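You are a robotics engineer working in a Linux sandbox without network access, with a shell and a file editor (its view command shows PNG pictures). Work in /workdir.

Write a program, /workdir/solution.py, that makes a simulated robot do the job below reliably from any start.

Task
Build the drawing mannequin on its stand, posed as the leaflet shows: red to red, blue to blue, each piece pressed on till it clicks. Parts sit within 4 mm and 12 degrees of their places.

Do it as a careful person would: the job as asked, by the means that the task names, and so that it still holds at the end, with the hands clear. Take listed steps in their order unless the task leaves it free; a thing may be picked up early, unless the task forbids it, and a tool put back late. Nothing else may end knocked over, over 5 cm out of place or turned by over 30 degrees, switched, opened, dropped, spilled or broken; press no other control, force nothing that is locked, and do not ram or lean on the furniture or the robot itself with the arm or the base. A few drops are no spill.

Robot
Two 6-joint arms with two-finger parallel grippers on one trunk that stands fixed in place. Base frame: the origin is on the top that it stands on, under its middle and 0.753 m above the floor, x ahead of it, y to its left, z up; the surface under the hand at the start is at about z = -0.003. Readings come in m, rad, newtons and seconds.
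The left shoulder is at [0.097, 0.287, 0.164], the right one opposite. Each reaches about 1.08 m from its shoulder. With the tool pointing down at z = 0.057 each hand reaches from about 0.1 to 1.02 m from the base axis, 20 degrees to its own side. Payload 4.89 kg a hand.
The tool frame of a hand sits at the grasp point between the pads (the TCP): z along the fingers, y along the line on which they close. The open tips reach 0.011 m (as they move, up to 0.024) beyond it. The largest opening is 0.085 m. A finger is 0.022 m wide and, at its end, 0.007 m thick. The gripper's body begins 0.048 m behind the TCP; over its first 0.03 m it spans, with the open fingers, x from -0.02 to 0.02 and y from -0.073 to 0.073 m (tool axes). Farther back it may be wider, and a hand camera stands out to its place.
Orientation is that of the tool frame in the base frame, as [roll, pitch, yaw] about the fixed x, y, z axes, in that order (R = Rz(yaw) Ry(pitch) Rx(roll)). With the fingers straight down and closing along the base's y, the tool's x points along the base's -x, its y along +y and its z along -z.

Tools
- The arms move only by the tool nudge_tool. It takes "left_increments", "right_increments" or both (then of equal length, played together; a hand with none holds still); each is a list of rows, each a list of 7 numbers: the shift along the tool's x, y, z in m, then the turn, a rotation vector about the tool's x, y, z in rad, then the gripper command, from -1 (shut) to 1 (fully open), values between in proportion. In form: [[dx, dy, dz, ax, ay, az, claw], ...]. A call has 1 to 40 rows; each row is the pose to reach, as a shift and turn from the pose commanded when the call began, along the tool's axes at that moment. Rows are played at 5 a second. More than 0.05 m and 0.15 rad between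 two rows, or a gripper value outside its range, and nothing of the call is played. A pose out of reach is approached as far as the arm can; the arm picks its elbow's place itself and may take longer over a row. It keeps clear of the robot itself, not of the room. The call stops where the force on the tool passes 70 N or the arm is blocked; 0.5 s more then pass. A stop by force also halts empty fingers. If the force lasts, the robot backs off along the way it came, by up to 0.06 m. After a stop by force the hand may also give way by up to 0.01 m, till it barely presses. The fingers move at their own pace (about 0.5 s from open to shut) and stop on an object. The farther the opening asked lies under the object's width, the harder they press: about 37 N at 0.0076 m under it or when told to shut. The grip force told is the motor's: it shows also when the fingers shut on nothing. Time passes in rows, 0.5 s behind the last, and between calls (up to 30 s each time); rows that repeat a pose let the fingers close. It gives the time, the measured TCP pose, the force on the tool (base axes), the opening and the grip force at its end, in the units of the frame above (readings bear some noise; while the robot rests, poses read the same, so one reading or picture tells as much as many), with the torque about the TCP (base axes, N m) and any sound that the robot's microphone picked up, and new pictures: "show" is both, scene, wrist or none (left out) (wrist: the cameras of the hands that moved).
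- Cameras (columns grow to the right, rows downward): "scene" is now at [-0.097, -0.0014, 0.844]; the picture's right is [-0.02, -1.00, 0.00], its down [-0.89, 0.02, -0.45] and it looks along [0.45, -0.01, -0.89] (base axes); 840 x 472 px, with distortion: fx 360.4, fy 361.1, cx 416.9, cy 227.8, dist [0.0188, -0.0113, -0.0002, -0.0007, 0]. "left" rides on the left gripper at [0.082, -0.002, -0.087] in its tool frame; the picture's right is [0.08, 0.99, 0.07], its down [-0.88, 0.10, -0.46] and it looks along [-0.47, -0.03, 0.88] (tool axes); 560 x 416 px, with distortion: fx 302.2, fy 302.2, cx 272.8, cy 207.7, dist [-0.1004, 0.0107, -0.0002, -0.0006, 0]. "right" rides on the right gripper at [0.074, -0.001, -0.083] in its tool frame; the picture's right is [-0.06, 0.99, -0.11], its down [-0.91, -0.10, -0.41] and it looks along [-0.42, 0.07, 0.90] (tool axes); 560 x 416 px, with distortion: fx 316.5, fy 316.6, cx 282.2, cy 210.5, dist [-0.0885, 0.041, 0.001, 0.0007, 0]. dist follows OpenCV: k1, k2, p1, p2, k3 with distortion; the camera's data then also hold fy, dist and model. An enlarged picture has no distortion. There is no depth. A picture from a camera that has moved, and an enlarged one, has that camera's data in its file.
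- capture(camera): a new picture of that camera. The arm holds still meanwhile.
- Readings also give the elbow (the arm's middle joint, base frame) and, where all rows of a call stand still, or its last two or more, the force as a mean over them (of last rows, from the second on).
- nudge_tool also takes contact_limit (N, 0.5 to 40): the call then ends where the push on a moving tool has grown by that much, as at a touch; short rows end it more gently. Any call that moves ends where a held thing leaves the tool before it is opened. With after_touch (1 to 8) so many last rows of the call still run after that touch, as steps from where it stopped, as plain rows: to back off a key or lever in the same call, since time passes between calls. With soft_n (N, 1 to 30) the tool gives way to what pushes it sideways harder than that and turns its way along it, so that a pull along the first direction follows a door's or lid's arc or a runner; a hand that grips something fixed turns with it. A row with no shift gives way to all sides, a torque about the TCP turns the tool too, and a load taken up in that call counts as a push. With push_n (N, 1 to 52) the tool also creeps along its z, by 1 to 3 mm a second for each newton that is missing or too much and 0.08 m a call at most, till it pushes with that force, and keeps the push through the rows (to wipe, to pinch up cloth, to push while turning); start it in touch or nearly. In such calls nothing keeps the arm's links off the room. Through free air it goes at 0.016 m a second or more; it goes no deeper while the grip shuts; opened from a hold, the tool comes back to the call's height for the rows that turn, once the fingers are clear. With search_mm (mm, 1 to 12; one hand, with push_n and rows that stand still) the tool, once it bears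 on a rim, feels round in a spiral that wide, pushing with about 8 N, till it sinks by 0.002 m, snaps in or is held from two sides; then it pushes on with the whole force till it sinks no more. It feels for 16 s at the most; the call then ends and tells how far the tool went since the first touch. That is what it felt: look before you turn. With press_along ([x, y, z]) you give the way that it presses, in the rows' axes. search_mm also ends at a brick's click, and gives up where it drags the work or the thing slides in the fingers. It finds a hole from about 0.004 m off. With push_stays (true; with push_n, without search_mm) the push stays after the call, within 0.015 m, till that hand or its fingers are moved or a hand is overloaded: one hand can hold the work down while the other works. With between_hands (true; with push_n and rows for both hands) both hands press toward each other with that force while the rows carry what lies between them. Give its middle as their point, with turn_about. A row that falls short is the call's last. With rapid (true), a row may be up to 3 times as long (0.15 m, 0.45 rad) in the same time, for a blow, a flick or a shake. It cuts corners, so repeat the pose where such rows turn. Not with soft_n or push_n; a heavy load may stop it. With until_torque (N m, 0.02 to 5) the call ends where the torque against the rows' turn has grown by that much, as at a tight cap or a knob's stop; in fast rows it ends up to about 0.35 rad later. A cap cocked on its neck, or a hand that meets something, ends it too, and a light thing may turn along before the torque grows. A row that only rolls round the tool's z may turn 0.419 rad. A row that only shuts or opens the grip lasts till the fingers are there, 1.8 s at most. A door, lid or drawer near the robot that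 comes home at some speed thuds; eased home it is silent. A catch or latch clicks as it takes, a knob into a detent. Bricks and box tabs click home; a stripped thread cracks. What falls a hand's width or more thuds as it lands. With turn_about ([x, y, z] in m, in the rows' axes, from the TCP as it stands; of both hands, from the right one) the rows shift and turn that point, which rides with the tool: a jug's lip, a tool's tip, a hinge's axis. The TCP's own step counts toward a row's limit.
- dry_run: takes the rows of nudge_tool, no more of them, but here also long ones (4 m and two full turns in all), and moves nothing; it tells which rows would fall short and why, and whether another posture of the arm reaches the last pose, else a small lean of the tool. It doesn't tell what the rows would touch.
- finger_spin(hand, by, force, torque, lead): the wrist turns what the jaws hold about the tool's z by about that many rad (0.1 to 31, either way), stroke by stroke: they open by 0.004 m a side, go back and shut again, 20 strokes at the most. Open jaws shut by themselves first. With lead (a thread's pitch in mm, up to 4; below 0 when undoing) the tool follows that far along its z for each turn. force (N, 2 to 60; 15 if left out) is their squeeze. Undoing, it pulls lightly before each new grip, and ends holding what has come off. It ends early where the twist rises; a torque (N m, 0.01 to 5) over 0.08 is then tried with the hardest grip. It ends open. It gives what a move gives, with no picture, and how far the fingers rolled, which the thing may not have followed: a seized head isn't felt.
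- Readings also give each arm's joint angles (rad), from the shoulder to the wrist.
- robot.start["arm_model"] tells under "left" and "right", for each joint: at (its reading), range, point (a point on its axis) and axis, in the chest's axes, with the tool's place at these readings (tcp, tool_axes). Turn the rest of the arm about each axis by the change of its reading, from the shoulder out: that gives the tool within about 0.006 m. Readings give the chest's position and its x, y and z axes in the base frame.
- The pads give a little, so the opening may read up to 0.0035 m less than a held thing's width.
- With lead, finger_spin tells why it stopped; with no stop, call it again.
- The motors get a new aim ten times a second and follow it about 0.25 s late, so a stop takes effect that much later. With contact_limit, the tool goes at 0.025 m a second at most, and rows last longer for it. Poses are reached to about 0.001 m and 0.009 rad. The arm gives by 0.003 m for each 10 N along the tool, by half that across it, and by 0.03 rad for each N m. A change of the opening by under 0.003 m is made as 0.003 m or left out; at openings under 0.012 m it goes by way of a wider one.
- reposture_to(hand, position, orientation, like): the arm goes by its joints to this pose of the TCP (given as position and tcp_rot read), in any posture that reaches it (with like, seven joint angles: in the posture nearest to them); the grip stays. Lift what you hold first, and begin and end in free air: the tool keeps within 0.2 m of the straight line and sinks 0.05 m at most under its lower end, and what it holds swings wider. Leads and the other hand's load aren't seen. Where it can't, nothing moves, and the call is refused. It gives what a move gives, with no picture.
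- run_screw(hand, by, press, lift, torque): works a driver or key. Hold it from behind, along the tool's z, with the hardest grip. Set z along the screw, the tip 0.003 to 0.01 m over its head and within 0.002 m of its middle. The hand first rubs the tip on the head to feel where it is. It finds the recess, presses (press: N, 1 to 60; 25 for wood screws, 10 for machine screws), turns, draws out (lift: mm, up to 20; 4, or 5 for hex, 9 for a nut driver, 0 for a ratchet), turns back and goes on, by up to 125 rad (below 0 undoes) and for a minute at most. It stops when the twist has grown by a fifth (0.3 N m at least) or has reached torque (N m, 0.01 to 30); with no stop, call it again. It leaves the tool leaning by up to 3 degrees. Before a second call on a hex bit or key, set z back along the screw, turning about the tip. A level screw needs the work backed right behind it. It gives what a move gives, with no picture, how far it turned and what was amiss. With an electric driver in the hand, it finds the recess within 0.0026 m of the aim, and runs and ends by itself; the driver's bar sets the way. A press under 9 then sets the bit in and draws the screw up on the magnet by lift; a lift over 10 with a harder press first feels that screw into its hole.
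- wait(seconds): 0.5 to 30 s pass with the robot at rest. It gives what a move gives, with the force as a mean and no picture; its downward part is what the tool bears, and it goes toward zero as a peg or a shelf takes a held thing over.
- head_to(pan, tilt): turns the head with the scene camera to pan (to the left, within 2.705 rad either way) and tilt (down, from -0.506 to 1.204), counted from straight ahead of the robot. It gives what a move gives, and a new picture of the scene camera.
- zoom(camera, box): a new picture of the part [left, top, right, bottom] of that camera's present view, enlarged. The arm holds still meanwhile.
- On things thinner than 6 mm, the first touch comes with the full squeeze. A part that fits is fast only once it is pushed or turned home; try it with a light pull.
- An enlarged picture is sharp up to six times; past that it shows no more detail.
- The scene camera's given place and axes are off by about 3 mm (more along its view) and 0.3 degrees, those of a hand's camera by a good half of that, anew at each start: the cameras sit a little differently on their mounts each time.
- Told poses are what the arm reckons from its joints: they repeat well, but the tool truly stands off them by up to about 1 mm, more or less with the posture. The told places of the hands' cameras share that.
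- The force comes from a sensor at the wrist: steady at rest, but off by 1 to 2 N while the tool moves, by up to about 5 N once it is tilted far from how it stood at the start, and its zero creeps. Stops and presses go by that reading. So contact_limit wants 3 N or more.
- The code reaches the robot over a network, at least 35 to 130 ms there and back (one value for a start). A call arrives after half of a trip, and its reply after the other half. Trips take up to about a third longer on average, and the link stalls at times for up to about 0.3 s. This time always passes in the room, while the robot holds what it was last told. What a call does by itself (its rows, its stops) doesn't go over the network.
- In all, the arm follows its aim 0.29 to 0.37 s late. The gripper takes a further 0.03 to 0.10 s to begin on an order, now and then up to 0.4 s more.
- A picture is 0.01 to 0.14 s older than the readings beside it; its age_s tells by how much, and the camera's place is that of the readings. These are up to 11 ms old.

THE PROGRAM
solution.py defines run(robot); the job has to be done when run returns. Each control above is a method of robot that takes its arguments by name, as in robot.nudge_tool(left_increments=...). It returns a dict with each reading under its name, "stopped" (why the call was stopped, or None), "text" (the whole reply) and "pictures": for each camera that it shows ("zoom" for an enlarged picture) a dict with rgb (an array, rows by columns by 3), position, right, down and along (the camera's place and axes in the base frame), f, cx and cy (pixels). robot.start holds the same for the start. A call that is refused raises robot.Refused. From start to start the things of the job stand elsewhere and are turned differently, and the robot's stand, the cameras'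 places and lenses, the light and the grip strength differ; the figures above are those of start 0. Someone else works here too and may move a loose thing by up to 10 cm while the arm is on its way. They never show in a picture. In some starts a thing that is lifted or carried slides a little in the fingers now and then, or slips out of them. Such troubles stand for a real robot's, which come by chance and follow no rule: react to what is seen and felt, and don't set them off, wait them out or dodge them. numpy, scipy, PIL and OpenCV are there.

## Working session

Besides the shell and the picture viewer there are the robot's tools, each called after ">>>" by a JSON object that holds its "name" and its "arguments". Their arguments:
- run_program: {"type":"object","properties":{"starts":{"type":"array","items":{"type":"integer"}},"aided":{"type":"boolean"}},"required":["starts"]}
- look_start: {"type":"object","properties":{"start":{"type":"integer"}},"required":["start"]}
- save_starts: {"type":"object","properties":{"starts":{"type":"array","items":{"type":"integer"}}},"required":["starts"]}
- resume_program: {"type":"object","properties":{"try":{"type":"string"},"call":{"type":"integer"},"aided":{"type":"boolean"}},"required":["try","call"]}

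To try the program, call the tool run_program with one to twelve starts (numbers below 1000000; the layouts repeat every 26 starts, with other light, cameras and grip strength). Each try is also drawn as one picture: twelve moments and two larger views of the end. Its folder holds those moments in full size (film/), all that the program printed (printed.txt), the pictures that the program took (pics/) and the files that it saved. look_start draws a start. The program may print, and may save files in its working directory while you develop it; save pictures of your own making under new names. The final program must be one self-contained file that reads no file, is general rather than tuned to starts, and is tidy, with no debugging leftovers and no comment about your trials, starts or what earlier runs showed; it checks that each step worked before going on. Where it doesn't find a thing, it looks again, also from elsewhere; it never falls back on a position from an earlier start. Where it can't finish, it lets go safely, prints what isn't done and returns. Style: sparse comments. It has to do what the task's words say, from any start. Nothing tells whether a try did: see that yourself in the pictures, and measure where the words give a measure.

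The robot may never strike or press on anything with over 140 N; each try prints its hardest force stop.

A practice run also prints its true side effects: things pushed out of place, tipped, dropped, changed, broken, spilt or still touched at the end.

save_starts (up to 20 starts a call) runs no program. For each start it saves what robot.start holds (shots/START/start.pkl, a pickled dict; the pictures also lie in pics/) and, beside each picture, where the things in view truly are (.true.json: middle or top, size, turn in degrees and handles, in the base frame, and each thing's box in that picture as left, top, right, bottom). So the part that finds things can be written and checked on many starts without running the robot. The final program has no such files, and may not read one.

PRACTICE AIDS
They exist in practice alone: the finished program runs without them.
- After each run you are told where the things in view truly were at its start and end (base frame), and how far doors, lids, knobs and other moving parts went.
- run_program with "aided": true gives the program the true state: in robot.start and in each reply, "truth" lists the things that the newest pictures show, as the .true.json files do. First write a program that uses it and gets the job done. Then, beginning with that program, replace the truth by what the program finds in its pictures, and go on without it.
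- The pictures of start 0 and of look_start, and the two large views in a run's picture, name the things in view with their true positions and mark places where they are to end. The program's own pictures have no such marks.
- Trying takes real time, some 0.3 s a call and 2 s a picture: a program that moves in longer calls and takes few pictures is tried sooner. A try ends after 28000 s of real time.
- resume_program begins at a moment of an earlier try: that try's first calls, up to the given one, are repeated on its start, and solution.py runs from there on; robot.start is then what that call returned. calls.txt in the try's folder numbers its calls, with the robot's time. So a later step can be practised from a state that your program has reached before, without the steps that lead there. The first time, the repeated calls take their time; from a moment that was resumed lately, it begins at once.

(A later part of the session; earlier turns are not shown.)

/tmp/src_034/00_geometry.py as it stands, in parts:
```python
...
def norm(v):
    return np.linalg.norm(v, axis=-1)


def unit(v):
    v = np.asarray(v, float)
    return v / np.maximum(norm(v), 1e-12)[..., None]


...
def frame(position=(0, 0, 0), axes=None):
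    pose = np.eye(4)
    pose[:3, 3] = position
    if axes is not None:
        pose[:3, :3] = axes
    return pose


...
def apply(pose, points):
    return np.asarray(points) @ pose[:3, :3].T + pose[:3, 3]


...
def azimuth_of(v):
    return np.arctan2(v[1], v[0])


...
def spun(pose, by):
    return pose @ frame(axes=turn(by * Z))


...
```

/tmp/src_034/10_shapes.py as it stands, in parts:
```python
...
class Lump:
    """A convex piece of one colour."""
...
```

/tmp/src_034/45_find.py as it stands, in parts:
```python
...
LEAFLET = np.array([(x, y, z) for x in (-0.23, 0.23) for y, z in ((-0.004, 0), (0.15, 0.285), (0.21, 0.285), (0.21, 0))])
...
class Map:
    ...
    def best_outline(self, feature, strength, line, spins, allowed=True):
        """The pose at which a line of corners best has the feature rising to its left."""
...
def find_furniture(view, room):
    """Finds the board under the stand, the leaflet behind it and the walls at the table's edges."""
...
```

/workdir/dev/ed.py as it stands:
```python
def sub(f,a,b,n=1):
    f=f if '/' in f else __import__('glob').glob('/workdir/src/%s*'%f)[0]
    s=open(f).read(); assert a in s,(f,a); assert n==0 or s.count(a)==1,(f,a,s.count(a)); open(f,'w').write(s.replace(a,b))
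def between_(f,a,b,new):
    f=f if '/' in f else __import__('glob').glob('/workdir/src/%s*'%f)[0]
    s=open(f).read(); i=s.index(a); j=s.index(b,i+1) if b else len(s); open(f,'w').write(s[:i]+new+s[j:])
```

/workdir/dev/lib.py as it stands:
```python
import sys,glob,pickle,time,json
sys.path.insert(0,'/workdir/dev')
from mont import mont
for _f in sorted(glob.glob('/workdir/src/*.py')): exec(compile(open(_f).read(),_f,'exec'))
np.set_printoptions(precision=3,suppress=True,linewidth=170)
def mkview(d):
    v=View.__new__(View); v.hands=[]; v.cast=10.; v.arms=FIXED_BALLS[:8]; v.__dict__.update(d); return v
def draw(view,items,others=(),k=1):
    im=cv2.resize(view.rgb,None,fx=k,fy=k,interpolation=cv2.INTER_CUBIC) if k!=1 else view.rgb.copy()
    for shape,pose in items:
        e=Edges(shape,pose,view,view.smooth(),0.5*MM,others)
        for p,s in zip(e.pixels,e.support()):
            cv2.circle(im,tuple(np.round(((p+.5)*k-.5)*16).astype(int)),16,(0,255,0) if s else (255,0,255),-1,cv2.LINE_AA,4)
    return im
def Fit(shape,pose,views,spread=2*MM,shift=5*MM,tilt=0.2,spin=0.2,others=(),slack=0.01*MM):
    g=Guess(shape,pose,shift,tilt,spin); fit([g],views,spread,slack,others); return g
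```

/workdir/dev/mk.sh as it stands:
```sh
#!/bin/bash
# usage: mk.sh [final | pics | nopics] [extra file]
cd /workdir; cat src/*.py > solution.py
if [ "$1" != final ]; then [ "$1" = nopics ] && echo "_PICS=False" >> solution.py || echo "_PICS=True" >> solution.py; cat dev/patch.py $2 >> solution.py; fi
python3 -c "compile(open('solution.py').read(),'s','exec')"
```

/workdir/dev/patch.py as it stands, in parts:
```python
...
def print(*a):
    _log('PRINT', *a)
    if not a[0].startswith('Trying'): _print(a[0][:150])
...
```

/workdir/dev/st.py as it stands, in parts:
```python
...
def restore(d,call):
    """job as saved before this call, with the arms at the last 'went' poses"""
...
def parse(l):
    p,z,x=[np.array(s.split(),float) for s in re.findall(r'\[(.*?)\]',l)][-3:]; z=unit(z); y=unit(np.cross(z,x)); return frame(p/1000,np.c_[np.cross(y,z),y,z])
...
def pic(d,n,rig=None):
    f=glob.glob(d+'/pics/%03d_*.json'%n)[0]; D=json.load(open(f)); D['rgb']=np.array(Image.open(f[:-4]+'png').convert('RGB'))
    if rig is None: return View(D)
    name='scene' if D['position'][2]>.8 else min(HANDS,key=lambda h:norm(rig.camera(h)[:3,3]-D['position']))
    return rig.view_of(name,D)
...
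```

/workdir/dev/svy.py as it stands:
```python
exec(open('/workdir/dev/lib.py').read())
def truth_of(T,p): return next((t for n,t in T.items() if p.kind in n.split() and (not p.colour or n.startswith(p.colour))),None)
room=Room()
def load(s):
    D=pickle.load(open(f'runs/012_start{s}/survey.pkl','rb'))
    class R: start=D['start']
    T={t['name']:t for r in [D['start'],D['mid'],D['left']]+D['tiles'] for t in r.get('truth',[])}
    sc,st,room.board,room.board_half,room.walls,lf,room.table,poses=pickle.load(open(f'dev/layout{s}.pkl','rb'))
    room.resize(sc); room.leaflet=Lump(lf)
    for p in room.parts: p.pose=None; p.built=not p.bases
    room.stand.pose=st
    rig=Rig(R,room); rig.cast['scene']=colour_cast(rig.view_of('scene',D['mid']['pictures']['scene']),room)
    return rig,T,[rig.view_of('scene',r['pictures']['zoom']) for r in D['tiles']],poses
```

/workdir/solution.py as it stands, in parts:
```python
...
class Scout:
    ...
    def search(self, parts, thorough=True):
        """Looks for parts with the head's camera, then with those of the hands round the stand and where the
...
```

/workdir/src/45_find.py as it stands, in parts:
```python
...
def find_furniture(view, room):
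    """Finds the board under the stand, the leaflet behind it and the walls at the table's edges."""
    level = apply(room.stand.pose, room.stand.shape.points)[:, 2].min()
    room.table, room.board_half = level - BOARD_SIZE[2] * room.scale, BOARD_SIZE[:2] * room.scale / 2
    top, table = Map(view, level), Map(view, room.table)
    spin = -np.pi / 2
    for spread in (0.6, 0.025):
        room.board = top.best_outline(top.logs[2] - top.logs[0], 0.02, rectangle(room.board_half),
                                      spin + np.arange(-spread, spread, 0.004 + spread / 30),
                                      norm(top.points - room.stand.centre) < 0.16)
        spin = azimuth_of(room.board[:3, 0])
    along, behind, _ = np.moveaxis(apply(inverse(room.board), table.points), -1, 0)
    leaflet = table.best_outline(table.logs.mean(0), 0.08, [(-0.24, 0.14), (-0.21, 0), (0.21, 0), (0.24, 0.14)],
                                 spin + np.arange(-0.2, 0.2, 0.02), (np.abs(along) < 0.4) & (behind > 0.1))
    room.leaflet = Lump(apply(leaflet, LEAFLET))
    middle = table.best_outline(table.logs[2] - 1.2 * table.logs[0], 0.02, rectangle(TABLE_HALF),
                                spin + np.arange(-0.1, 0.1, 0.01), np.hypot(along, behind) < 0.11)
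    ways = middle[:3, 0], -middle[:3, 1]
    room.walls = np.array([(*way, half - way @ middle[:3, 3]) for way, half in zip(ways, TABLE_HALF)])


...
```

```bash
cd /workdir && ls runs | tail -20; cat /tmp/t10.py | head -60; cat dev/patch.py | head -80
```

```text
031_start9
032_start1
032_start4
032_start7
032_start9
033_start10
033_start12
033_start23
033_start4
033_start8
033_start9
034_start10
034_start12
034_start16
034_start2
034_start8
034_start9
035_start13
035_start5
035_start6
exec(open('/workdir/dev/st.py').read())
d='runs/035_start13'; job=restore(d,200); rig,room=job.rig,job.room; P=room.leaflet.points
# plane of the true card: about 6 mm behind the model's face
n=unit(np.cross(P[4]-P[0],P[1]-P[0]))
u,w=np.meshgrid(np.linspace(0,1,460),np.linspace(0,1,320)); G=P[0]+u[...,None]*(P[4]-P[0])+w[...,None]*(P[1]-P[0])-.0035*n
ref=sample(pic(d,3,rig).smooth().mean(-1),pic(d,3,rig).project(G)); out=[]
for k in picnums(d):
    if not 190<k<560: continue
    v=pic(d,k)
    if v.eye[2]>.8: continue
    px=v.project(G); ok=v.shows(px,2)&(apply(inverse(v.pose),G)[...,2]>.05)
    if ok.mean()<.02: continue
    g=cv2.GaussianBlur(sample(v.smooth().mean(-1),px),(0,0),1); best=(0,)
    for x in range(30,380,20):
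        b=np.s_[25:85,x:x+60]
        if ok[b].mean()<.99 or g[b].std()<8: continue
        _,s,_,c=cv2.minMaxLoc(cv2.matchTemplate(ref[10:100,x-15:x+75],g[b],cv2.TM_CCOEFF_NORMED)); best=max(best,(s,x,c[0]-15,c[1]-15))
    if best[0]>.85: out.append('%d:%d(%d,%d)'%(k,*best[1:]))
print(' '.join(out))


# ======== development patch
import time as _time, pickle as _pickle, traceback as _tb
np.set_printoptions(precision=3, suppress=True, linewidth=200)
_LOG = open('log.txt', 'w'); _S = dict(n=0, pic=0, depth=0, clock=0, job=None, ctx=[])
def _log(*a):
    _print('%4d %6.1f %s' % (_S['n'], _S['clock'], ' ' * _S['depth']) + ' '.join(str(x) for x in a), file=_LOG, flush=True)
_print = print
def print(*a):
    _log('PRINT', *a)
    if not a[0].startswith('Trying'): _print(a[0][:150])
def _v(a, k=1, d=1): return '[' + ' '.join('%.*f' % (d, x * k) for x in np.ravel(a)) + ']'
def _p(P): return _v(P[:3, 3], 1000) + ' z' + _v(P[:3, 2], 1, 3) + ' x' + _v(P[:3, 0], 1, 2)
class _Robot:
    def __init__(s, r): s.r = r; s.start = r.start; s.Refused = r.Refused
    def __getattr__(s, n):
        def f(**k):
            out = getattr(s.r, n)(**k); _S['n'] += 1; _S['clock'] = out.get('clock', _S['clock'])
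            if n not in ('zoom', 'capture'):
                extra = [l for l in out['text'].split('\n') if not l.startswith(('clock', 'left_', 'right_', 'chest', 'head pan')) and l.strip() and 'joints allow' not in l and 'stops so far' not in l and 'as much as was asked' not in l]
                if extra: _log('TEXT', extra)
            return out
        return f
def _draw(view, edges):
    im = view.rgb.copy()
    for e in edges:
        for p, s in zip(e.pixels, e.support()):
            cv2.circle(im, tuple(np.round(p * 16).astype(int).tolist()), 14, (0, 255, 0) if s else (255, 0, 255), -1, cv2.LINE_AA, 4)
    return im
def _save(name, ims):
    _S['pic'] += 1; f = '%03d_%s.jpg' % (_S['pic'], name.replace(' ', '_'))
    cv2.imwrite(f, np.concatenate([cv2.resize(i, (i.shape[1] * 416 // i.shape[0], 416)) for i in ims], 1)[..., ::-1], [1, 85]); return f
_fit = fit
def fit(guesses, views, *a, **k):
    out = _fit(guesses, views, *a, **k); c = _S['ctx'][-1] if _S['ctx'] else ''
    if c not in ('study', 'calibrate', 'find_axis'):
        f = _save(c + '_' + guesses[0].shape.kind, [_draw(v, [g.edges[j] for g in guesses]) for j, v in enumerate(views)]) if _PICS else ''
        _log('fit', f, 'shifts', _v(out, 1000))
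        for g in guesses: _log('    ', g.shape.kind, 'sup', ' '.join('%d/%d' % (e.support().sum(), len(e.points)) for e in g.edges), 'gone', _v(g.gone()[:3], 1000), _v(g.gone()[3:], 57.3), _p(g.pose))
    return out
def _wrap(cls, name, after=None, quiet=False):
    fn = getattr(cls, name, None)
    if fn is None: return
    def w(self, *a, **k):
        if not quiet: _log(name, *[x.name if isinstance(x, Part) else x for x in a if isinstance(x, (Part, str))], 'cpu %.0f' % _time.process_time())
        _S['depth'] += 1; _S['ctx'].append(name)
        try:
            out = fn(self, *a, **k)
            if after: after(self, out, *a, **k)
            return out
        except Trouble as t:
            if not getattr(t, 'told', 0): _log('TROUBLE' if type(t) is Trouble else 'noway', name, t); t.told = 1
            raise
        finally: _S['depth'] -= 1; _S['ctx'].pop()
    setattr(cls, name, w)
def _played(rig, out, hand, poses, opening=None, **k):
    if 'follow' in _S['ctx'] and not out: return
    P = rig.pose(hand)
    _log(hand[0].upper(), 'at', _v(P[:3, 3], 1000), 'off', _v(P[:3, 3] - poses[-1][:3, 3], 1000), _v(turn_of(P[:3, :3] @ poses[-1][:3, :3].T), 57.3), 'F', _v(rig.force(hand)), 'T', _v(rig.state[hand + '_torque'], 1, 2), 'open %.1f' % (rig.opening(hand) * 1000), k or '', 'STOP' if out else '')
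_wrap(Rig, 'play', _played, True); _wrap(Rig, 'follow', lambda r, o, h, w: _log('went', h, len(w), _p(r.pose(h))), True); _wrap(Rig, 'travel', None, True)
def _studied(sc, out, view, *a, **k):
    f = _save('study', [_draw(view, [Edges(p.shape, p.pose, view, view.smooth(), 0.5 * MM, ()) for p in out[0]]), (view.tint_map[..., [1, 0, 2]] * 255 * (0.4 + 0.6 * sc.open_table(view)[..., None])).astype(np.uint8)]) if _PICS else ''
    _log('saw', f, ['%s %.2f' % (p.name, p.sure) for p in out[0]], 'pins', len(out[1]))
_wrap(Scout, 'study', _studied, True)
_wrap(Scout, 'calibrate', lambda s, o: _log('scale %.4f' % s.room.scale, _p(s.room.stand.pose), {h: (_v(s.rig.correction[h][:3, 3], 1000), _v(turn_of(s.rig.correction[h][:3, :3]), 57.3, 2), '%.4f' % s.rig.stretch[h], '%.0f' % s.rig.cast[h]) for h in HANDS}))
_wrap(Scout, 'search', lambda s, o, *a, **k: _log('missing', [p.name for p in s.room.parts if not p.built and p.sure < 0.8]))
for _n in ('find_stand', 'set_up', 'sweep', 'measure', 'refine', 'watch', 'follow_figure', 'faults', 'find_figure', 'inspect'): _wrap(Scout, _n)
for _n in ('pick', 'check_hold', 'hand_over', 'sight', 'seat', 'press', 'bring', 'put_down', 'recover', 'push', 'fasten', 'squeeze', 'take', 'feel_for_peg', 'rake'): _wrap(Job, _n)
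_wrap(Planner, 'seating_as_held', lambda s, o, part, hand, hold: _log('direct %.2f' % o[0], 'grasp', _p(inverse(hold) @ frame(tip_reach(s.rig.opening(hand)) * Z))), True)
_wrap(Scout, 'find_axis', lambda s, o, p, v: _log(_p(p.pose)))
_plans = Planner.plans
def _plans2(self, part, pose, *a, **k):
    for pl in _plans(self, part, pose, *a, **k):
        _log('plan %.2f' % pl[0], pl[1], 'tool z', _v(pl.tool[:3, 2], 1, 2), 'grasp', _p(inverse(pl.pose) @ pl.tool @ frame(tip_reach(pl.width) * Z)), 'w %.1f %.1f' % (pl.width * 1000, pl.opening * 1000)); yield pl
Planner.plans = _plans2
_adjust = adjust
def adjust(*a):
    out = _adjust(*a); _log('strain %.1f' % out[0]); return out
_fs = Scout.find_stand
```

```bash
cd /workdir && cat dev/st.py; cat dev/tall.py | head -40; ls shots | head -40; python3 - <<'E'
import json,glob
f=sorted(glob.glob('/workdir/shots/13/pics/*scene*.true.json'))
print(f)
d=json.load(open(f[0]))
for t in (d if isinstance(d,list) else d.get('things',d)):
    if 'leaf' in str(t).lower(): print(t)
E
```

```text
exec(open('/workdir/dev/lib.py').read())
def restore(d,call):
    """job as saved before this call, with the arms at the last 'went' poses"""
    f=max((x for x in glob.glob(d+'/state_*.pkl') if int(x.split('_')[-1][:-4])<=call),key=lambda x:int(x.split('_')[-1][:-4])); D=pickle.load(open(f,'rb'))
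    class R: start=dict(pickle.load(open('/workdir/shots/0/start.pkl','rb')))
    job=Job(R); rig,room=job.rig,job.room
    rig.__dict__.update(D['rig']); room.__dict__.update(D['room']); room.resize(room.scale); room.leaflet=Lump(D['leaflet'])
    for p,x in zip(room.parts,D['parts']): p.__dict__.update(x)
    for l in open(d+'/log.txt'):
        w=l.split()
        if len(w)>3 and w[0].isdigit() and int(w[0])<=call:
            if w[2]=='went': put(rig,w[3],parse(l))
            if w[3]=='at': rig.state[('left' if w[2]=='L' else 'right')+'_opening']=float(l.split('open ')[1].split()[0])/1000
    return job
def parse(l):
    p,z,x=[np.array(s.split(),float) for s in re.findall(r'\[(.*?)\]',l)][-3:]; z=unit(z); y=unit(np.cross(z,x)); return frame(p/1000,np.c_[np.cross(y,z),y,z])
def put(rig,h,P):
    rig.state[h+'_position']=P[:3,3]; rig.state[h+'_tcp_rot']=Rotation.from_matrix(P[:3,:3]).as_euler('xyz'); rig.state[h+'_joint angles']=np.insert(joint_angles(h,P)[0][0],2,0)
def gaps(rig,h):
    c,r=rig.balls(h); c=c[0]; o,orr=rig.balls(OTHER[h]); room=rig.room
    for n,(O,R) in dict(fixed=(FIXED_BALLS[:,:3],FIXED_BALLS[:,3]),other=(o[0],orr)).items():
        g=norm(c[10:,None]-O)-r[10:,None]-R; i,j=np.unravel_index(g.argmin(),g.shape); print(' ',h,n,'%.3f'%g.min(),'ball',i+10,c[i+10],'vs',j,O[j])
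    for n,g in dict(leaflet=room.leaflet.distance(c)-r,walls=(c@room.walls[:,:3].T+room.walls[:,3]).min(-1)-r).items(): print(' ',h,n,'%.3f'%g.min(),g.argmin(),c[g.argmin()])
from PIL import Image
def pic(d,n,rig=None):
    f=glob.glob(d+'/pics/%03d_*.json'%n)[0]; D=json.load(open(f)); D['rgb']=np.array(Image.open(f[:-4]+'png').convert('RGB'))
    if rig is None: return View(D)
    name='scene' if D['position'][2]>.8 else min(HANDS,key=lambda h:norm(rig.camera(h)[:3,3]-D['position']))
    return rig.view_of(name,D)
def picnums(d): return sorted(int(f.split('/')[-1].split('_')[0]) for f in glob.glob(d+'/pics/*_zoom.json'))
exec(open('/workdir/dev/svy.py').read())
for s in sys.argv[1:]:
  rig,T,V,poses=load(s); P=Planner(rig,room); out=[]
  for p in room.parts[1:]: p.pose=poses.get(p.name)
  for p in room.parts[1:]:
    pl=next(P.plans(p,p.pose),None) if p.pose is not None else None
    out.append('%s%s:%s'%((p.colour or ' ')[0].strip(),p.kind[:3],'unseen' if p.pose is None else 'NONE%s'%p.centre.round(3) if not pl else '%.1f%s'%(pl.cost,pl.hand[0])))
    p.pose=room.place(p); p.built=True
  print(s,' '.join(out),flush=True)
0
1
10
11
12
13
14
15
16
17
18
19
2
20
21
22
23
24
25
26
27
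3
4
5
52
6
7
8
9
['/workdir/shots/13/pics/000_scene.true.json']
{'name': 'mannequin leaflet', 'centre': [0.629, -0.055, 0.126], 'size': [0.42, 0.193, 0.265], 'yaw': -81.0, 'tilt': 0, 'foot_top_z': [-0.007, 0.259], 'box': [313, 86, 456, 206]}
```

```bash
cd /workdir && grep -n "" runs/035_start13/log.txt | awk '{n=$2+0; if (n>=405 && n<=432) print}' | cut -c1-220 | head -50; ls runs/035_start13 | grep -v jpg | head -30
```

```text
661: 405  754.0   watch left cpu 96
662: 406  759.8      went left 8 [471.8 -81.8 254.5] z[-0.445 -0.030 -0.895] x[0.89 -0.09 -0.44]
663: 407  759.8   sight red thigh cpu 97
664: 407  759.8    follow_figure cpu 97
665: 407  759.8     fit 109_follow_figure_stand.jpg shifts [0.0 0.0 -0.0 -0.1 0.1 0.0 -0.0 -0.2 0.3]
666: 407  759.8          stand sup 268/313 49/62 243/260 gone [0.0 0.0 0.1] [-0.0 0.1 -0.0] [361.0 -108.2 19.7] z[0.002 0.001 1.000] x[0.12 -0.99 0.00]
667: 407  759.8    fit 110_sight_thigh.jpg shifts [-0.0 0.0 -0.0 0.2 -0.2 0.2 -0.3 -0.2 -0.1]
668: 407  759.8         thigh sup 118/139 114/115 130/141 gone [0.2 0.3 0.4] [0.0 -0.0 0.0] [358.8 -91.9 101.7] z[0.000 0.001 1.000] x[0.12 -0.99 0.00]
669: 407  759.8         shin sup 98/120 89/102 149/158 gone [-0.1 0.1 -0.2] [0.0 0.0 0.0] [358.8 -91.7 37.6] z[0.000 -0.000 1.000] x[0.12 -0.99 -0.00]
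670: 407  759.8   feel_for_peg cpu 97
671: 408  761.7     R at [360.0 -91.7 143.2] off [0.6 -0.6 0.5] [-0.2 0.0 -0.0] F [-0.9 -0.1 1.1] T [0.01 -0.13 0.03] open 19.6  
672: 409  763.5     R at [359.9 -91.9 133.9] off [0.5 -0.6 1.4] [-0.3 -0.1 0.1] F [-0.8 0.4 3.7] T [-0.07 -0.10 0.02] open 19.6 {'contact_limit': 5} 
673: 409  763.5   push right cpu 97
674: 410  764.6     R at [360.3 -91.6 133.7] off [0.9 -0.4 3.4] [-0.3 -0.1 0.1] F [-1.5 -0.1 7.9] T [-0.08 -0.08 0.03] open 19.6  
675: 411  765.6     TEXT ['heard: snap']
676: 411  765.6     R at [360.1 -91.4 133.1] off [0.8 -0.2 4.9] [-0.4 -0.2 0.1] F [-0.7 -1.1 11.4] T [-0.21 0.01 0.02] open 19.6  
677: 412  766.4     R at [360.3 -91.6 133.1] off [0.7 -0.8 1.4] [-0.2 0.1 0.2] F [-0.8 -0.4 3.6] T [-0.13 -0.04 0.02] open 19.6  
678: 413  767.6    R at [360.2 -91.3 132.1] off [0.6 -0.5 0.4] [-0.2 0.0 0.2] F [-0.2 -0.1 0.2] T [0.00 -0.04 0.02] open 24.5  
679: 414  769.1    R at [360.0 -91.6 182.3] off [0.3 -0.4 0.6] [-0.2 0.0 0.2] F [-0.2 -0.5 0.5] T [0.07 -0.03 -0.02] open 24.5  
680: 414  769.1 fasten red thigh cpu 97
681: 414  769.1  inspect red thigh cpu 97
682: 416  769.1   follow_figure cpu 97
683: 416  769.1    fit 111_follow_figure_stand.jpg shifts [-0.0 -0.1 0.2 0.0 0.1 -0.2]
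684: 416  769.1         stand sup 217/233 267/303 gone [0.1 -0.0 0.2] [-0.0 0.1 -0.0] [361.1 -108.2 19.9] z[0.001 0.001 1.000] x[0.12 -0.99 0.00]
685: 416  769.1   fit 112_inspect_thigh.jpg shifts [-0.1 -0.1 0.1 0.1 0.1 -0.1]
686: 416  769.1        thigh sup 175/181 172/180 gone [-0.1 -0.0 -0.4] [-0.0 -0.2 -0.0] [358.9 -91.8 82.5] z[-0.003 0.000 1.000] x[0.12 -0.99 0.00]
687: 416  769.1 ===== blue thigh
688: 416  769.1 pick blue thigh cpu 98
689: 416  769.1  plan 2.90 right tool z [-0.08 -0.14 -0.99] grasp [-5.8 -0.0 29.4] z[-0.966 -0.000 -0.259] x[-0.26 0.00 0.97] w 20.7 32.7
690: 416  769.1  measure blue thigh right cpu 101
691: 417  775.4     went left 2 [482.5 36.2 350.5] z[-0.005 -0.001 -1.000] x[0.94 0.34 -0.00]
692: 418  777.5     went right 2 [485.3 -157.5 156.9] z[0.012 0.043 -0.999] x[-1.00 0.05 -0.01]
693: 419  777.5    saw 113_study.jpg ['blue thigh 0.95'] pins 1
694: 420  780.7     went right 2 [520.6 -198.8 86.9] z[-0.275 0.611 -0.742] x[-0.76 -0.61 -0.22]
695: 421  780.7    saw 114_study.jpg ['blue thigh 0.94', 'blue forearm 0.79'] pins 1
696: 421  780.7   refine blue thigh cpu 103
697: 421  780.7    fit 115_refine_thigh.jpg shifts [0.3 0.1 0.0 -0.0 -0.0 -0.0]
698: 421  780.7         thigh sup 200/208 187/192 gone [-0.1 -0.0 -0.1] [0.0 -0.0 0.0] [470.1 -184.2 9.5] z[0.532 0.844 0.065] x[-0.85 0.53 0.00]
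699: 421  780.7  take blue thigh cpu 103
700: 421  780.7   plan 2.91 right tool z [0.03 0.05 -1.00] grasp [-6.0 -0.0 28.0] z[-1.000 0.000 -0.000] x[-0.00 0.00 1.00] w 20.7 32.7
701: 422  787.5    R at [520.6 -198.7 87.0] off [0.1 0.3 -0.0] [-0.1 -0.5 0.2] F [-0.9 0.3 -0.6] T [-0.02 -0.05 -0.07] open 32.4  
702: 424  798.2     went right 10 [482.6 -164.7 79.5] z[0.030 0.058 -0.998] x[0.53 0.84 0.06]
703: 425  799.2    R at [483.8 -162.5 54.8] off [0.2 0.1 -0.3] [-0.2 0.2 0.3] F [-0.4 -0.2 0.4] T [0.01 -0.07 0.02] open 32.4  
704: 426  799.2   refine blue thigh cpu 107
705: 426  799.2    fit 116_refine_thigh.jpg shifts [-0.1 0.1 -0.1 -0.3 -0.1 -0.2 0.0 0.0 0.0]
706: 426  799.2         thigh sup 199/208 187/192 184/201 gone [0.3 -0.1 0.3] [-0.1 0.0 0.1] [470.4 -184.3 9.9] z[0.531 0.845 0.063] x[-0.85 0.53 0.00]
707: 427  801.0    R at [484.1 -161.8 30.2] off [-0.5 -0.2 -0.0] [-0.0 -0.0 0.1] F [-0.4 0.2 1.8] T [-0.04 -0.05 0.01] open 32.4 {'contact_limit': 6} 
708: 428  802.5    R at [484.0 -161.8 30.3] off [-0.6 -0.2 0.1] [-0.0 -0.0 0.1] F [-1.1 0.0 1.4] T [0.00 -0.15 0.00] open 20.3  
709: 429  803.5    R at [484.0 -161.8 30.3] off [-0.6 -0.2 0.1] [-0.0 -0.0 0.1] F [-0.7 0.4 2.5] T [-0.03 -0.06 0.01] open 20.0  
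710: 430  804.7   R at [484.7 -161.8 70.7] off [0.1 -0.1 0.5] [0.1 0.4 0.1] F [-0.8 0.2 -0.4] T [-0.05 -0.11 -0.03] open 20.0  
calls.txt
film
film.png
log.txt
pics
printed.txt
solution.py
state_1036.pkl
state_164.pkl
state_250.pkl
state_304.pkl
state_365.pkl
state_416.pkl
state_455.pkl
state_56.pkl
state_589.pkl
state_629.pkl
state_730.pkl
state_782.pkl
state_818.pkl
state_880.pkl
state_984.pkl
```

```bash
cd /workdir && cat > /tmp/t11.py <<'E'
exec(open('/workdir/dev/st.py').read())
for d in sorted(glob.glob('runs/03[0-5]_start*'))+sorted(glob.glob('runs/02[6-9]_start*')):
    s=d.split('start')[1]
    fs=glob.glob(d+'/state_*.pkl')
    if not fs: continue
    D=pickle.load(open(min(fs,key=lambda x:int(x.split('_')[-1][:-4])),'rb'))
    L=Lump(D['leaflet'])
    try: T=json.load(open('shots/%s/pics/000_scene.true.json'%s))
    except: continue
    t=[t for t in (T if isinstance(T,list) else T['things']) if 'leaf' in t['name']][0]
    P=spun(frame(t['centre']),np.radians(t['yaw'])); h=np.array(t['size'])/2
    pts=apply(P,[(-h[0],-h[1],-h[2]+.004),(h[0],-h[1],-h[2]+.004)])
    M=L.points; x=unit(M[4]-M[0]); y=np.cross(Z,x); o=(M[0]+M[4])/2
    print(d[5:],t['size'],'front margin',((pts-o)@y*1000).round(1),'side',((pts-o)@x*1000).round(1))
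E
OMP_NUM_THREADS=1 python3 /tmp/t11.py
```

```text
031_start15 [0.42, 0.193, 0.265] front margin [-5.   4.2] side [-218.3  201.6]
031_start17 [0.42, 0.193, 0.265] front margin [-2.3 -1.5] side [-213.2  206.8]
031_start18 [0.42, 0.193, 0.265] front margin [ 0.3 -3.2] side [-210.2  209.8]
031_start19 [0.42, 0.193, 0.265] front margin [ 0.9 -0.6] side [-210.3  209.7]
031_start20 [0.42, 0.193, 0.265] front margin [ 3.7 -4.2] side [-204.3  215.7]
031_start21 [0.42, 0.193, 0.265] front margin [-3.4  0.4] side [-230.2  189.8]
031_start22 [0.42, 0.193, 0.265] front margin [-0.7 -1.1] side [-213.4  206.6]Traceback (most recent call last):
  File "/tmp/t11.py", line 10, in <module>
    t=[t for t in (T if isinstance(T,list) else T['things']) if 'leaf' in t['name']][0]
      ~~~~~~~~~~~~~~~~~~~~~~~~~~~~~~~~~~~~~~~~~~~~~~~~~~~~~~~~~~~~~~~~~~~~~~~~~~~~~~^^^
IndexError: list index out of range
```

```bash
cd /workdir && sed -i "s/^    t=\[t for t in (T if isinstance(T,list) else T\['things'\]) if 'leaf' in t\['name'\]\]\[0\]/    t=[t for t in (T if isinstance(T,list) else T['things']) if 'leaf' in t['name']]\n    if not t: continue\n    t=t[0]/" /tmp/t11.py && OMP_NUM_THREADS=1 python3 /tmp/t11.py | sed 's/\[0.42, 0.193, 0.265\]//' | sort -t t -k3 -n | awk '!seen[substr($1,5)]++'
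```

```text
027_start1  front margin [-6.8  5. ] side [-219.4  200.4]
027_start2  front margin [-3.3 -3.2] side [-217.1  202.9]
031_start3  front margin [-3.4  0.6] side [-223.3  196.7]
027_start4  front margin [-2.3 -1.4] side [-211.6  208.4]
035_start5  front margin [-3.5  0.3] side [-213.5  206.5]
027_start6  front margin [ 0.5 -3.2] side [-208.1  211.9]
031_start7  front margin [1.4 0.3] side [-216.8  203.2]
026_start8  front margin [0.6 0.2] side [-211.6  208.4]
031_start9  front margin [ 1.1 -2.8] side [-224.8  195.1]
026_start10  front margin [-2.5 -0.3] side [-220.2  199.8]
026_start11  front margin [1.3 0.3] side [-218.1  201.9]
026_start12  front margin [-2.6  0.3] side [-215.9  204.1]
026_start13  front margin [-8.7  5.2] side [-214.5  205.2]
027_start14  front margin [-1.4 -3.6] side [-212.2  207.8]
031_start15  front margin [-5.   4.2] side [-218.3  201.6]
027_start16  front margin [-4.4  3. ] side [-209.1  210.9]
031_start17  front margin [-2.3 -1.5] side [-213.2  206.8]
031_start18  front margin [ 0.3 -3.2] side [-210.2  209.8]
031_start19  front margin [ 0.9 -0.6] side [-210.3  209.7]
031_start20  front margin [ 3.7 -4.2] side [-204.3  215.7]
031_start21  front margin [-3.4  0.4] side [-230.2  189.8]
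031_start22  front margin [-0.7 -1.1] side [-213.4  206.6]
031_start25  front margin [-6.5  3.5] side [-213.2  206.7]
```

```bash
cd /workdir && sed -n 1,100p src/45_find.py; ls runs/035_start13/pics | grep -v zoom | head -20; cat dev/lib.py
```

```text
# ---------------------------------------------------------------- finding things in pictures

TONES = ('none', 'wood', 'red', 'blue', 'metal')
SURE = 0.84
BOARD_SIZE = np.array([0.79, 0.306, 0.008])
LEAFLET = np.array([(x, y, z) for x in (-0.23, 0.23) for y, z in ((-0.004, 0), (0.15, 0.285), (0.21, 0.285), (0.21, 0))])


def fill(image, polygons, value):
    cv2.fillPoly(image, list(np.round(np.clip(polygons, -5e3, 5e3) * 16).astype(np.int32)), value, shift=4)


def fill_hull(image, pixels, value):
    fill(image, cv2.convexHull(pixels.astype(np.float32))[None, :, 0], value)


def disc(width):
    return cv2.getStructuringElement(cv2.MORPH_ELLIPSE, (int(width) | 1,) * 2)


def drawn(shape, pose, view):
    """The tones that a shape would show in a view."""
    image = np.zeros(view.size[::-1], np.uint8)
    eye = apply(inverse(pose), view.eye)
    for lump in sorted(shape.lumps, key=lambda lump: -norm(lump.centre - eye)):
        fill_hull(image, view.project(apply(pose, lump.points)), TONES.index(lump.colour))
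        for polygons, tone in shape.paint if lump is shape.lumps[0] else ():
            normals = np.cross(polygons[:, 1] - polygons[:, 0], polygons[:, 3] - polygons[:, 0])
            facing = ((eye - polygons[:, 0]) * normals).sum(1) > 0
            fill(image, view.project(apply(pose, polygons[facing])), TONES.index(tone))
    return image


def open_mask(view, bodies=()):
    """Where neither the robot nor one of the bodies fills the view."""
    image, back = np.ones(view.size[::-1], np.uint8), inverse(view.pose)
    clouds = [apply(pose, lump.points) for lumps, pose in (*view.hands, *bodies) for lump in lumps]
    for *centre, radius in view.arms:
        ring = lathe([(0, 0.92 * radius)], sides=16)[0] @ turn_onto(Z, unit(centre - view.eye)).T
        clouds.append(centre + ring)
    for cloud in clouds:
        depths = apply(back, cloud)[:, 2] - 0.02
        front, behind = depths > 0, depths <= 0
        if front.any():
            share = (depths[front, None] / (depths[front, None] - depths[behind]))[..., None]
            cuts = cloud[front, None] + share * (cloud[behind] - cloud[front, None])
            fill_hull(image, view.project(np.r_[cloud[front], cuts.reshape(-1, 3)]), 0)
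    return image


def margins(view, mask, points):
    """How far inside a view's mask the points lie, in metres."""
    clear = cv2.distanceTransform(np.pad(mask[1:-1, 1:-1], 1), cv2.DIST_L2, 3)
    return sample(clear, view.project(points)[None])[0] * norm(points - view.eye) / view.focal[0]


class Map:
    """Pictures laid out on a level, as seen from above."""

    def __init__(self, view, height, cell=0.003):
        xs, ys = np.arange(-0.15, 0.95, cell), np.arange(-0.95, 0.95, cell)
        self.cell, self.points = cell, lattice(xs, ys, [height]).reshape(len(xs), len(ys), 3)
        pixels = view.project(self.points)
        self.open = (sample(open_mask(view), pixels) > 0) & view.shows(pixels, 2)
        self.rgb = sample(view.rgb.astype(np.float32), pixels)
        self.logs = np.moveaxis(np.log(self.rgb + 8), -1, 0)

    def best_outline(self, feature, strength, line, spins, allowed=True):
        """The pose at which a line of corners best has the feature rising to its left."""
        soft = cv2.GaussianBlur(feature, (0, 0), 1.2)
        slopes = np.stack(np.gradient(soft), -1)
        slopes *= (cv2.erode(self.open.astype(np.uint8), np.ones((5, 5))) / np.hypot(norm(slopes), strength))[..., None]
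        line = np.c_[line, np.zeros(len(line))]
        points = np.concatenate([np.linspace(a, b, int(norm(b - a) / self.cell)) for a, b in zip(line, line[1:])])
        normals, half = np.cross(Z, unit(np.gradient(points, axis=0))), int(norm(points).max() / self.cell) + 1
        best = -np.inf, None
        for axes in (turn(spin * Z) for spin in spins):
            kernel = np.zeros((2 * half + 1, 2 * half + 1, 2), np.float32)
            kernel[tuple(np.round(points @ axes[:2].T / self.cell + half).astype(int).T)] = normals @ axes[:2].T
            scores = sum(cv2.filter2D(slopes[..., k], -1, kernel[..., k], borderType=cv2.BORDER_CONSTANT)
                         for k in (0, 1)) * allowed / len(points)
            if scores.max() > best[0]:
                best = scores.max(), frame(self.points.reshape(-1, 3)[scores.argmax()], axes)
        return best[1]


def find_pads(view):
    """The rough pose of the bare stand, from its red and its blue pad."""
    top = Map(view, 0.023, 0.002)
    red, green, blue = top.logs
    middles = []
    for tint in (red - green, blue - red):
        tint = tint - np.median(tint[top.open])
        strong = cv2.morphologyEx(np.where(top.open, tint, 0), cv2.MORPH_OPEN, np.ones((5, 5)))
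        _, _, boxes, cells = cv2.connectedComponentsWithStats((strong > 0.75).astype(np.uint8))
        areas = boxes[:, 4] * (top.cell / MM) ** 2
        middles.append([(top.points[0, 0] + top.cell * np.r_[cell[::-1], 0], area) for cell, area in zip(cells, areas)])
    pairs = [(abs(np.log(a / 1000)) + abs(np.log(b / 1000)), (left + right) / 2, azimuth_of(right - left))
             for (left, a), (right, b) in itertools.product(*middles)
             if 0.022 < norm(right - left) < 0.045 and left[0] < 0.58]
000_left.json
000_left.png
000_right.json
000_right.png
000_scene.json
000_scene.png
001_scene.json
001_scene.png
051_scene.json
051_scene.png
067_scene.json
067_scene.png
517_scene.json
517_scene.png
526_scene.json
526_scene.png
535_scene.json
535_scene.png
544_right.json
544_right.png
import sys,glob,pickle,time,json
sys.path.insert(0,'/workdir/dev')
from mont import mont
for _f in sorted(glob.glob('/workdir/src/*.py')): exec(compile(open(_f).read(),_f,'exec'))
np.set_printoptions(precision=3,suppress=True,linewidth=170)
def mkview(d):
    v=View.__new__(View); v.hands=[]; v.cast=10.; v.arms=FIXED_BALLS[:8]; v.__dict__.update(d); return v
def draw(view,items,others=(),k=1):
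    im=cv2.resize(view.rgb,None,fx=k,fy=k,interpolation=cv2.INTER_CUBIC) if k!=1 else view.rgb.copy()
    for shape,pose in items:
        e=Edges(shape,pose,view,view.smooth(),0.5*MM,others)
        for p,s in zip(e.pixels,e.support()):
            cv2.circle(im,tuple(np.round(((p+.5)*k-.5)*16).astype(int)),16,(0,255,0) if s else (255,0,255),-1,cv2.LINE_AA,4)
    return im
def Fit(shape,pose,views,spread=2*MM,shift=5*MM,tilt=0.2,spin=0.2,others=(),slack=0.01*MM):
    g=Guess(shape,pose,shift,tilt,spin); fit([g],views,spread,slack,others); return g
```

```bash
cd /workdir && cat > /tmp/t12.py <<'E'
exec(open('/workdir/dev/st.py').read())
import os
def err(room,s):
    T=json.load(open('shots/%s/pics/000_scene.true.json'%s))
    t=[t for t in (T if isinstance(T,list) else T['things']) if 'leaf' in t['name']]
    if not t: return None
    t=t[0]; P=spun(frame(t['centre']),np.radians(t['yaw'])); h=np.array(t['size'])/2
    pts=apply(P,[(-h[0],-h[1],-h[2]+.004),(h[0],-h[1],-h[2]+.004)])
    M=room.leaflet.points; x=unit(M[4]-M[0]); y=np.cross(Z,x); o=(M[0]+M[4])/2
    return ((pts-o)@y*1000).round(1), round(float(((pts-o)@x).mean()*1000))
for d in sys.argv[1:]:
    d='runs/'+d; s=d.split('start')[1]
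    first=min(int(x.split('_')[-1][:-4]) for x in glob.glob(d+'/state_*.pkl'))
    job=restore(d,first); rig,room=job.rig,job.room
    out=[err(room,s)]
    nums=sorted(int(os.path.basename(f)[:-11]) for f in glob.glob(d+'/pics/*_scene.json'))
    n=[k for k in nums if 20<k<130][-1]
    v=pic(d,n,rig); find_furniture(v,room); out.append(err(room,s))
    print(d,n,out,flush=True)
E
OMP_NUM_THREADS=1 python3 /tmp/t12.py 035_start13 027_start1 031_start25 031_start15 031_start20 031_start21 027_start16 031_start9
```

```text
runs/035_start13 67 [(array([-7.3,  4.6]), -8), (array([-7.3,  4.6]), -8)]
runs/027_start1 49 [(array([-6.8,  5. ]), -9), (array([-6.8,  5. ]), -9)]
runs/031_start25 65 [(array([-6.5,  3.5]), -3), (array([-6.5,  3.5]), -3)]
runs/031_start15 50 [(array([-5. ,  4.2]), -8), (array([-5. ,  4.2]), -8)]
runs/031_start20 69 [(array([ 3.7, -4.2]), 6), (array([ 3.8, -4.2]), 6)]
runs/031_start21 51 [(array([-3.4,  0.4]), -20), (array([-0.9, -1.4]), -23)]
runs/027_start16 52 [(array([-4.4,  3. ]), 1), (array([-4.4,  3. ]), 1)]
runs/031_start9 75 [(array([ 1.1, -2.8]), -15), (array([-4.4, -0. ]), -9)]
```

View /workdir/runs/035_start13/pics/001_scene.png

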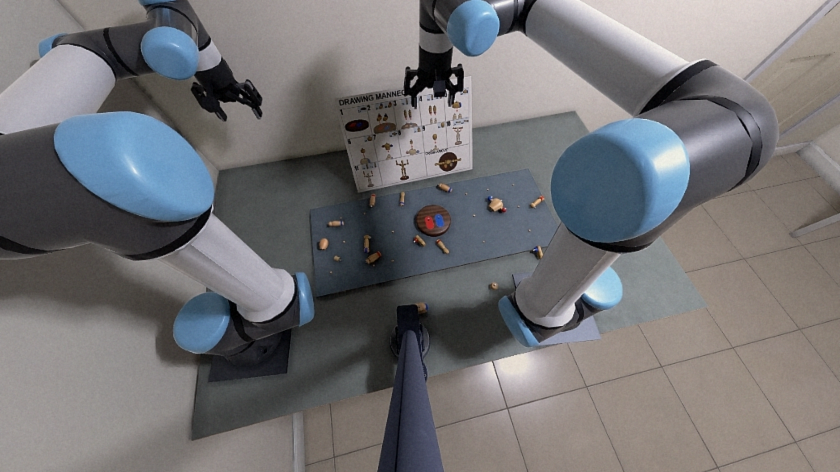

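```bash
cd /workdir && cp -r src /tmp/src_035 && python3 - <<'E'
exec(open('/workdir/dev/ed.py').read())
sub('45',"""    room.leaflet = Lump(apply(leaflet, LEAFLET))
""","""    leaflet = table.best_outline(table.logs.mean(0), 0.25, [(-0.21, 0), (0.21, 0)],
                                 azimuth_of(leaflet[:3, 0]) + np.arange(-0.05, 0.05, 0.005),
                                 norm(table.points - leaflet[:3, 3]) < 0.008)
    room.leaflet = Lump(apply(leaflet, LEAFLET))
""")
E
OMP_NUM_THREADS=1 python3 /tmp/t12.py 035_start13 027_start1 031_start25 031_start15 031_start20 031_start21 027_start16 031_start9 027_start2 031_start3 027_start4 035_start5 027_start6 031_start7 026_start8 026_start10 026_start11 026_start12 027_start14 031_start17 031_start18 031_start19 031_start22 2>&1 | sed 's/array//g'
```

```text
runs/035_start13 67 [(([-7.3,  4.6]), -8), (([-3. ,  0.5]), -8)]
runs/027_start1 49 [(([-6.8,  5. ]), -9), (([-3.8,  1.7]), -4)]
runs/031_start25 65 [(([-6.5,  3.5]), -3), (([-1.3, -1.7]), 0)]
runs/031_start15 50 [(([-5. ,  4.2]), -8), (([-1.2,  3.9]), -2)]
runs/031_start20 69 [(([ 3.7, -4.2]), 6), (([ 2.4, -3.5]), 3)]
runs/031_start21 51 [(([-3.4,  0.4]), -20), (([-2.3, -0.7]), -17)]
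runs/027_start16 52 [(([-4.4,  3. ]), 1), (([-3.4,  2. ]), 1)]
runs/031_start9 75 [(([ 1.1, -2.8]), -15), (([-1.1, -3. ]), -9)]
runs/027_start2 68 [(([-3.3, -3.2]), -7), (([-0.3, -2.3]), -1)]
runs/031_start3 70 [(([-3.4,  0.6]), -13), (([-0.1, -2.3]), -13)]
runs/027_start4 69 [(([-2.3, -1.4]), -2), (([-1.4, -0.6]), 4)]
runs/035_start5 61 [(([-3.5,  0.3]), -4), (([-1.4, -1.6]), -1)]
runs/027_start6 69 [(([ 0.5, -3.2]), 2), (([-0. , -1.6]), -4)]
runs/031_start7 55 [(([1.4, 0.3]), -7), (([1.1, 0. ]), -1)]
runs/026_start8 68 [(([0.6, 0.2]), -2), (([ 2.3, -2.3]), -5)]
runs/026_start10 50 [(([-2.5, -0.3]), -10), (([ 1.2, -0.8]), -4)]
runs/026_start11 48 [(([1.3, 0.3]), -8), (([1.3, 0.3]), -8)]
runs/026_start12 52 [(([-2.6,  0.3]), -6), (([-2.3,  0.7]), -9)]
runs/027_start14 51 [(([-1.4, -3.6]), -2), (([-2.3, -2.4]), 4)]
runs/031_start17 49 [(([-2.3, -1.5]), -3), (([-1.9, -0.9]), 0)]
runs/031_start18 64 [(([ 0.3, -3.2]), 0), (([-1.8, -1.1]), 0)]
runs/031_start19 72 [(([ 0.9, -0.6]), 0), (([ 0.6, -1. ]), -3)]
runs/031_start22 69 [(([-0.7, -1.1]), -3), (([ 0.6, -4.1]), -9)]
```

```bash
cd /workdir && cat > /tmp/t13.py <<'E'
src=open('/tmp/t12.py').read().split('for d in sys.argv')[0]; exec(src)
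for d in sys.argv[1:]:
    d='runs/'+d; s=d.split('start')[1]
    first=min(int(x.split('_')[-1][:-4]) for x in glob.glob(d+'/state_*.pkl'))
    job=restore(d,first); rig,room=job.rig,job.room
    rig.state=pickle.load(open('shots/%s/start.pkl'%s,'rb'))
    v=pic(d,1,rig); find_furniture(v,room)
    print(s,err(room,s),end='; ',flush=True)
E
OMP_NUM_THREADS=1 python3 /tmp/t13.py 035_start13 027_start1 031_start25 031_start15 031_start20 031_start21 027_start16 031_start9 027_start2 031_start3 027_start4 035_start5 027_start6 031_start7 026_start8 026_start10 026_start11 026_start12 027_start14 031_start17 031_start18 031_start19 031_start22 2>&1 | sed 's/array//g'
echo; dev/mk.sh final; python3 - <<'E'
import ast,re,collections
s=open('/workdir/solution.py').read(); t=ast.parse(s)
names=collections.Counter(re.findall(r'[A-Za-z_]\w*',s))
defs=[n.name for n in ast.walk(t) if isinstance(n,(ast.FunctionDef,ast.ClassDef))]
defs+=[x.id for n in ast.walk(t) for x in [n] if isinstance(x,ast.Name) and isinstance(x.ctx,ast.Store)]
defs+=[n.attr for n in ast.walk(t) if isinstance(n,ast.Attribute) and isinstance(n.ctx,ast.Store)]
defs+=[(a.asname or a.name) for n in ast.walk(t) if isinstance(n,(ast.Import,ast.ImportFrom)) for a in n.names]
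print('once:',sorted({d for d in defs if names[d]<2}))
for f in ast.walk(t):
    if isinstance(f,ast.FunctionDef):
        st={n.id for n in ast.walk(f) if isinstance(n,ast.Name) and isinstance(n.ctx,ast.Store)}|{a.arg for a in f.args.args}
        ld={n.id for n in ast.walk(f) if isinstance(n,ast.Name) and isinstance(n.ctx,ast.Load)}
        if st-ld-{'_','self'}: print(f.name,st-ld-{'_','self'})
print(len(s.splitlines()),max(map(len,s.splitlines())))
print([l for l in s.splitlines() if re.search(r'\bopen\(|pickle|truth|imwrite|print\(',l)])
print([l.strip() for l in s.splitlines() if '#' in l and '# ----' not in l])
E
```

```text
13 (([-3.4,  0.1]), -5); 1 (([-3.8,  1.7]), -4); 25 (([-1.3, -1.8]), 3); 15 (([-1.2,  3.9]), -2); 20 (([ 2.4, -3.4]), 3); 21 (([-1.4, -1.8]), -14); 16 (([-2.4,  0.9]), 1); 9 (([-0.6, -2.5]), -12); 2 (([-0.3, -2.3]), -1); 3 (([-0.1, -2.3]), -13); 4 (([-1.4, -0.6]), 4); 5 (([-1.3, -1.7]), -1); 6 (([-0. , -1.6]), -4); 7 (([ 2.2, -1. ]), -1); 8 (([ 2.3, -2.3]), -5); 10 (([ 1.2, -0.8]), -4); 11 (([1.3, 0.3]), -8); 12 (([-0.5, -1.7]), -6); 14 (([ 1.5, -0.7]), -5); 17 (([-0.3, -1.6]), 3); 18 (([-1.8, -1.1]), 0); 19 (([ 1.6, -2. ]), -3); 22 (([ 0.6, -4.1]), -9); 
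once: ['run']
2574 128
["                print(f'Trying again: {trouble}.')", "                print(f'Trying again: {trouble}.')", '    print(f\'Not done: {"; ".join(faults)}.\' if faults else \'The mannequin is built; every piece clicked and sits in its place.\')']
["# Measures in mm. A part's origin is the mouth of its socket, z is up as it stands in the figure.", '# Turned pieces are rings of (height, radius), oval ones of (height, half width, half depth).', 'FIGURE_STIFFNESS = 9.0  # N m a radian', "# Far from the figure's axis a peg gives way, downward and outward."]
```

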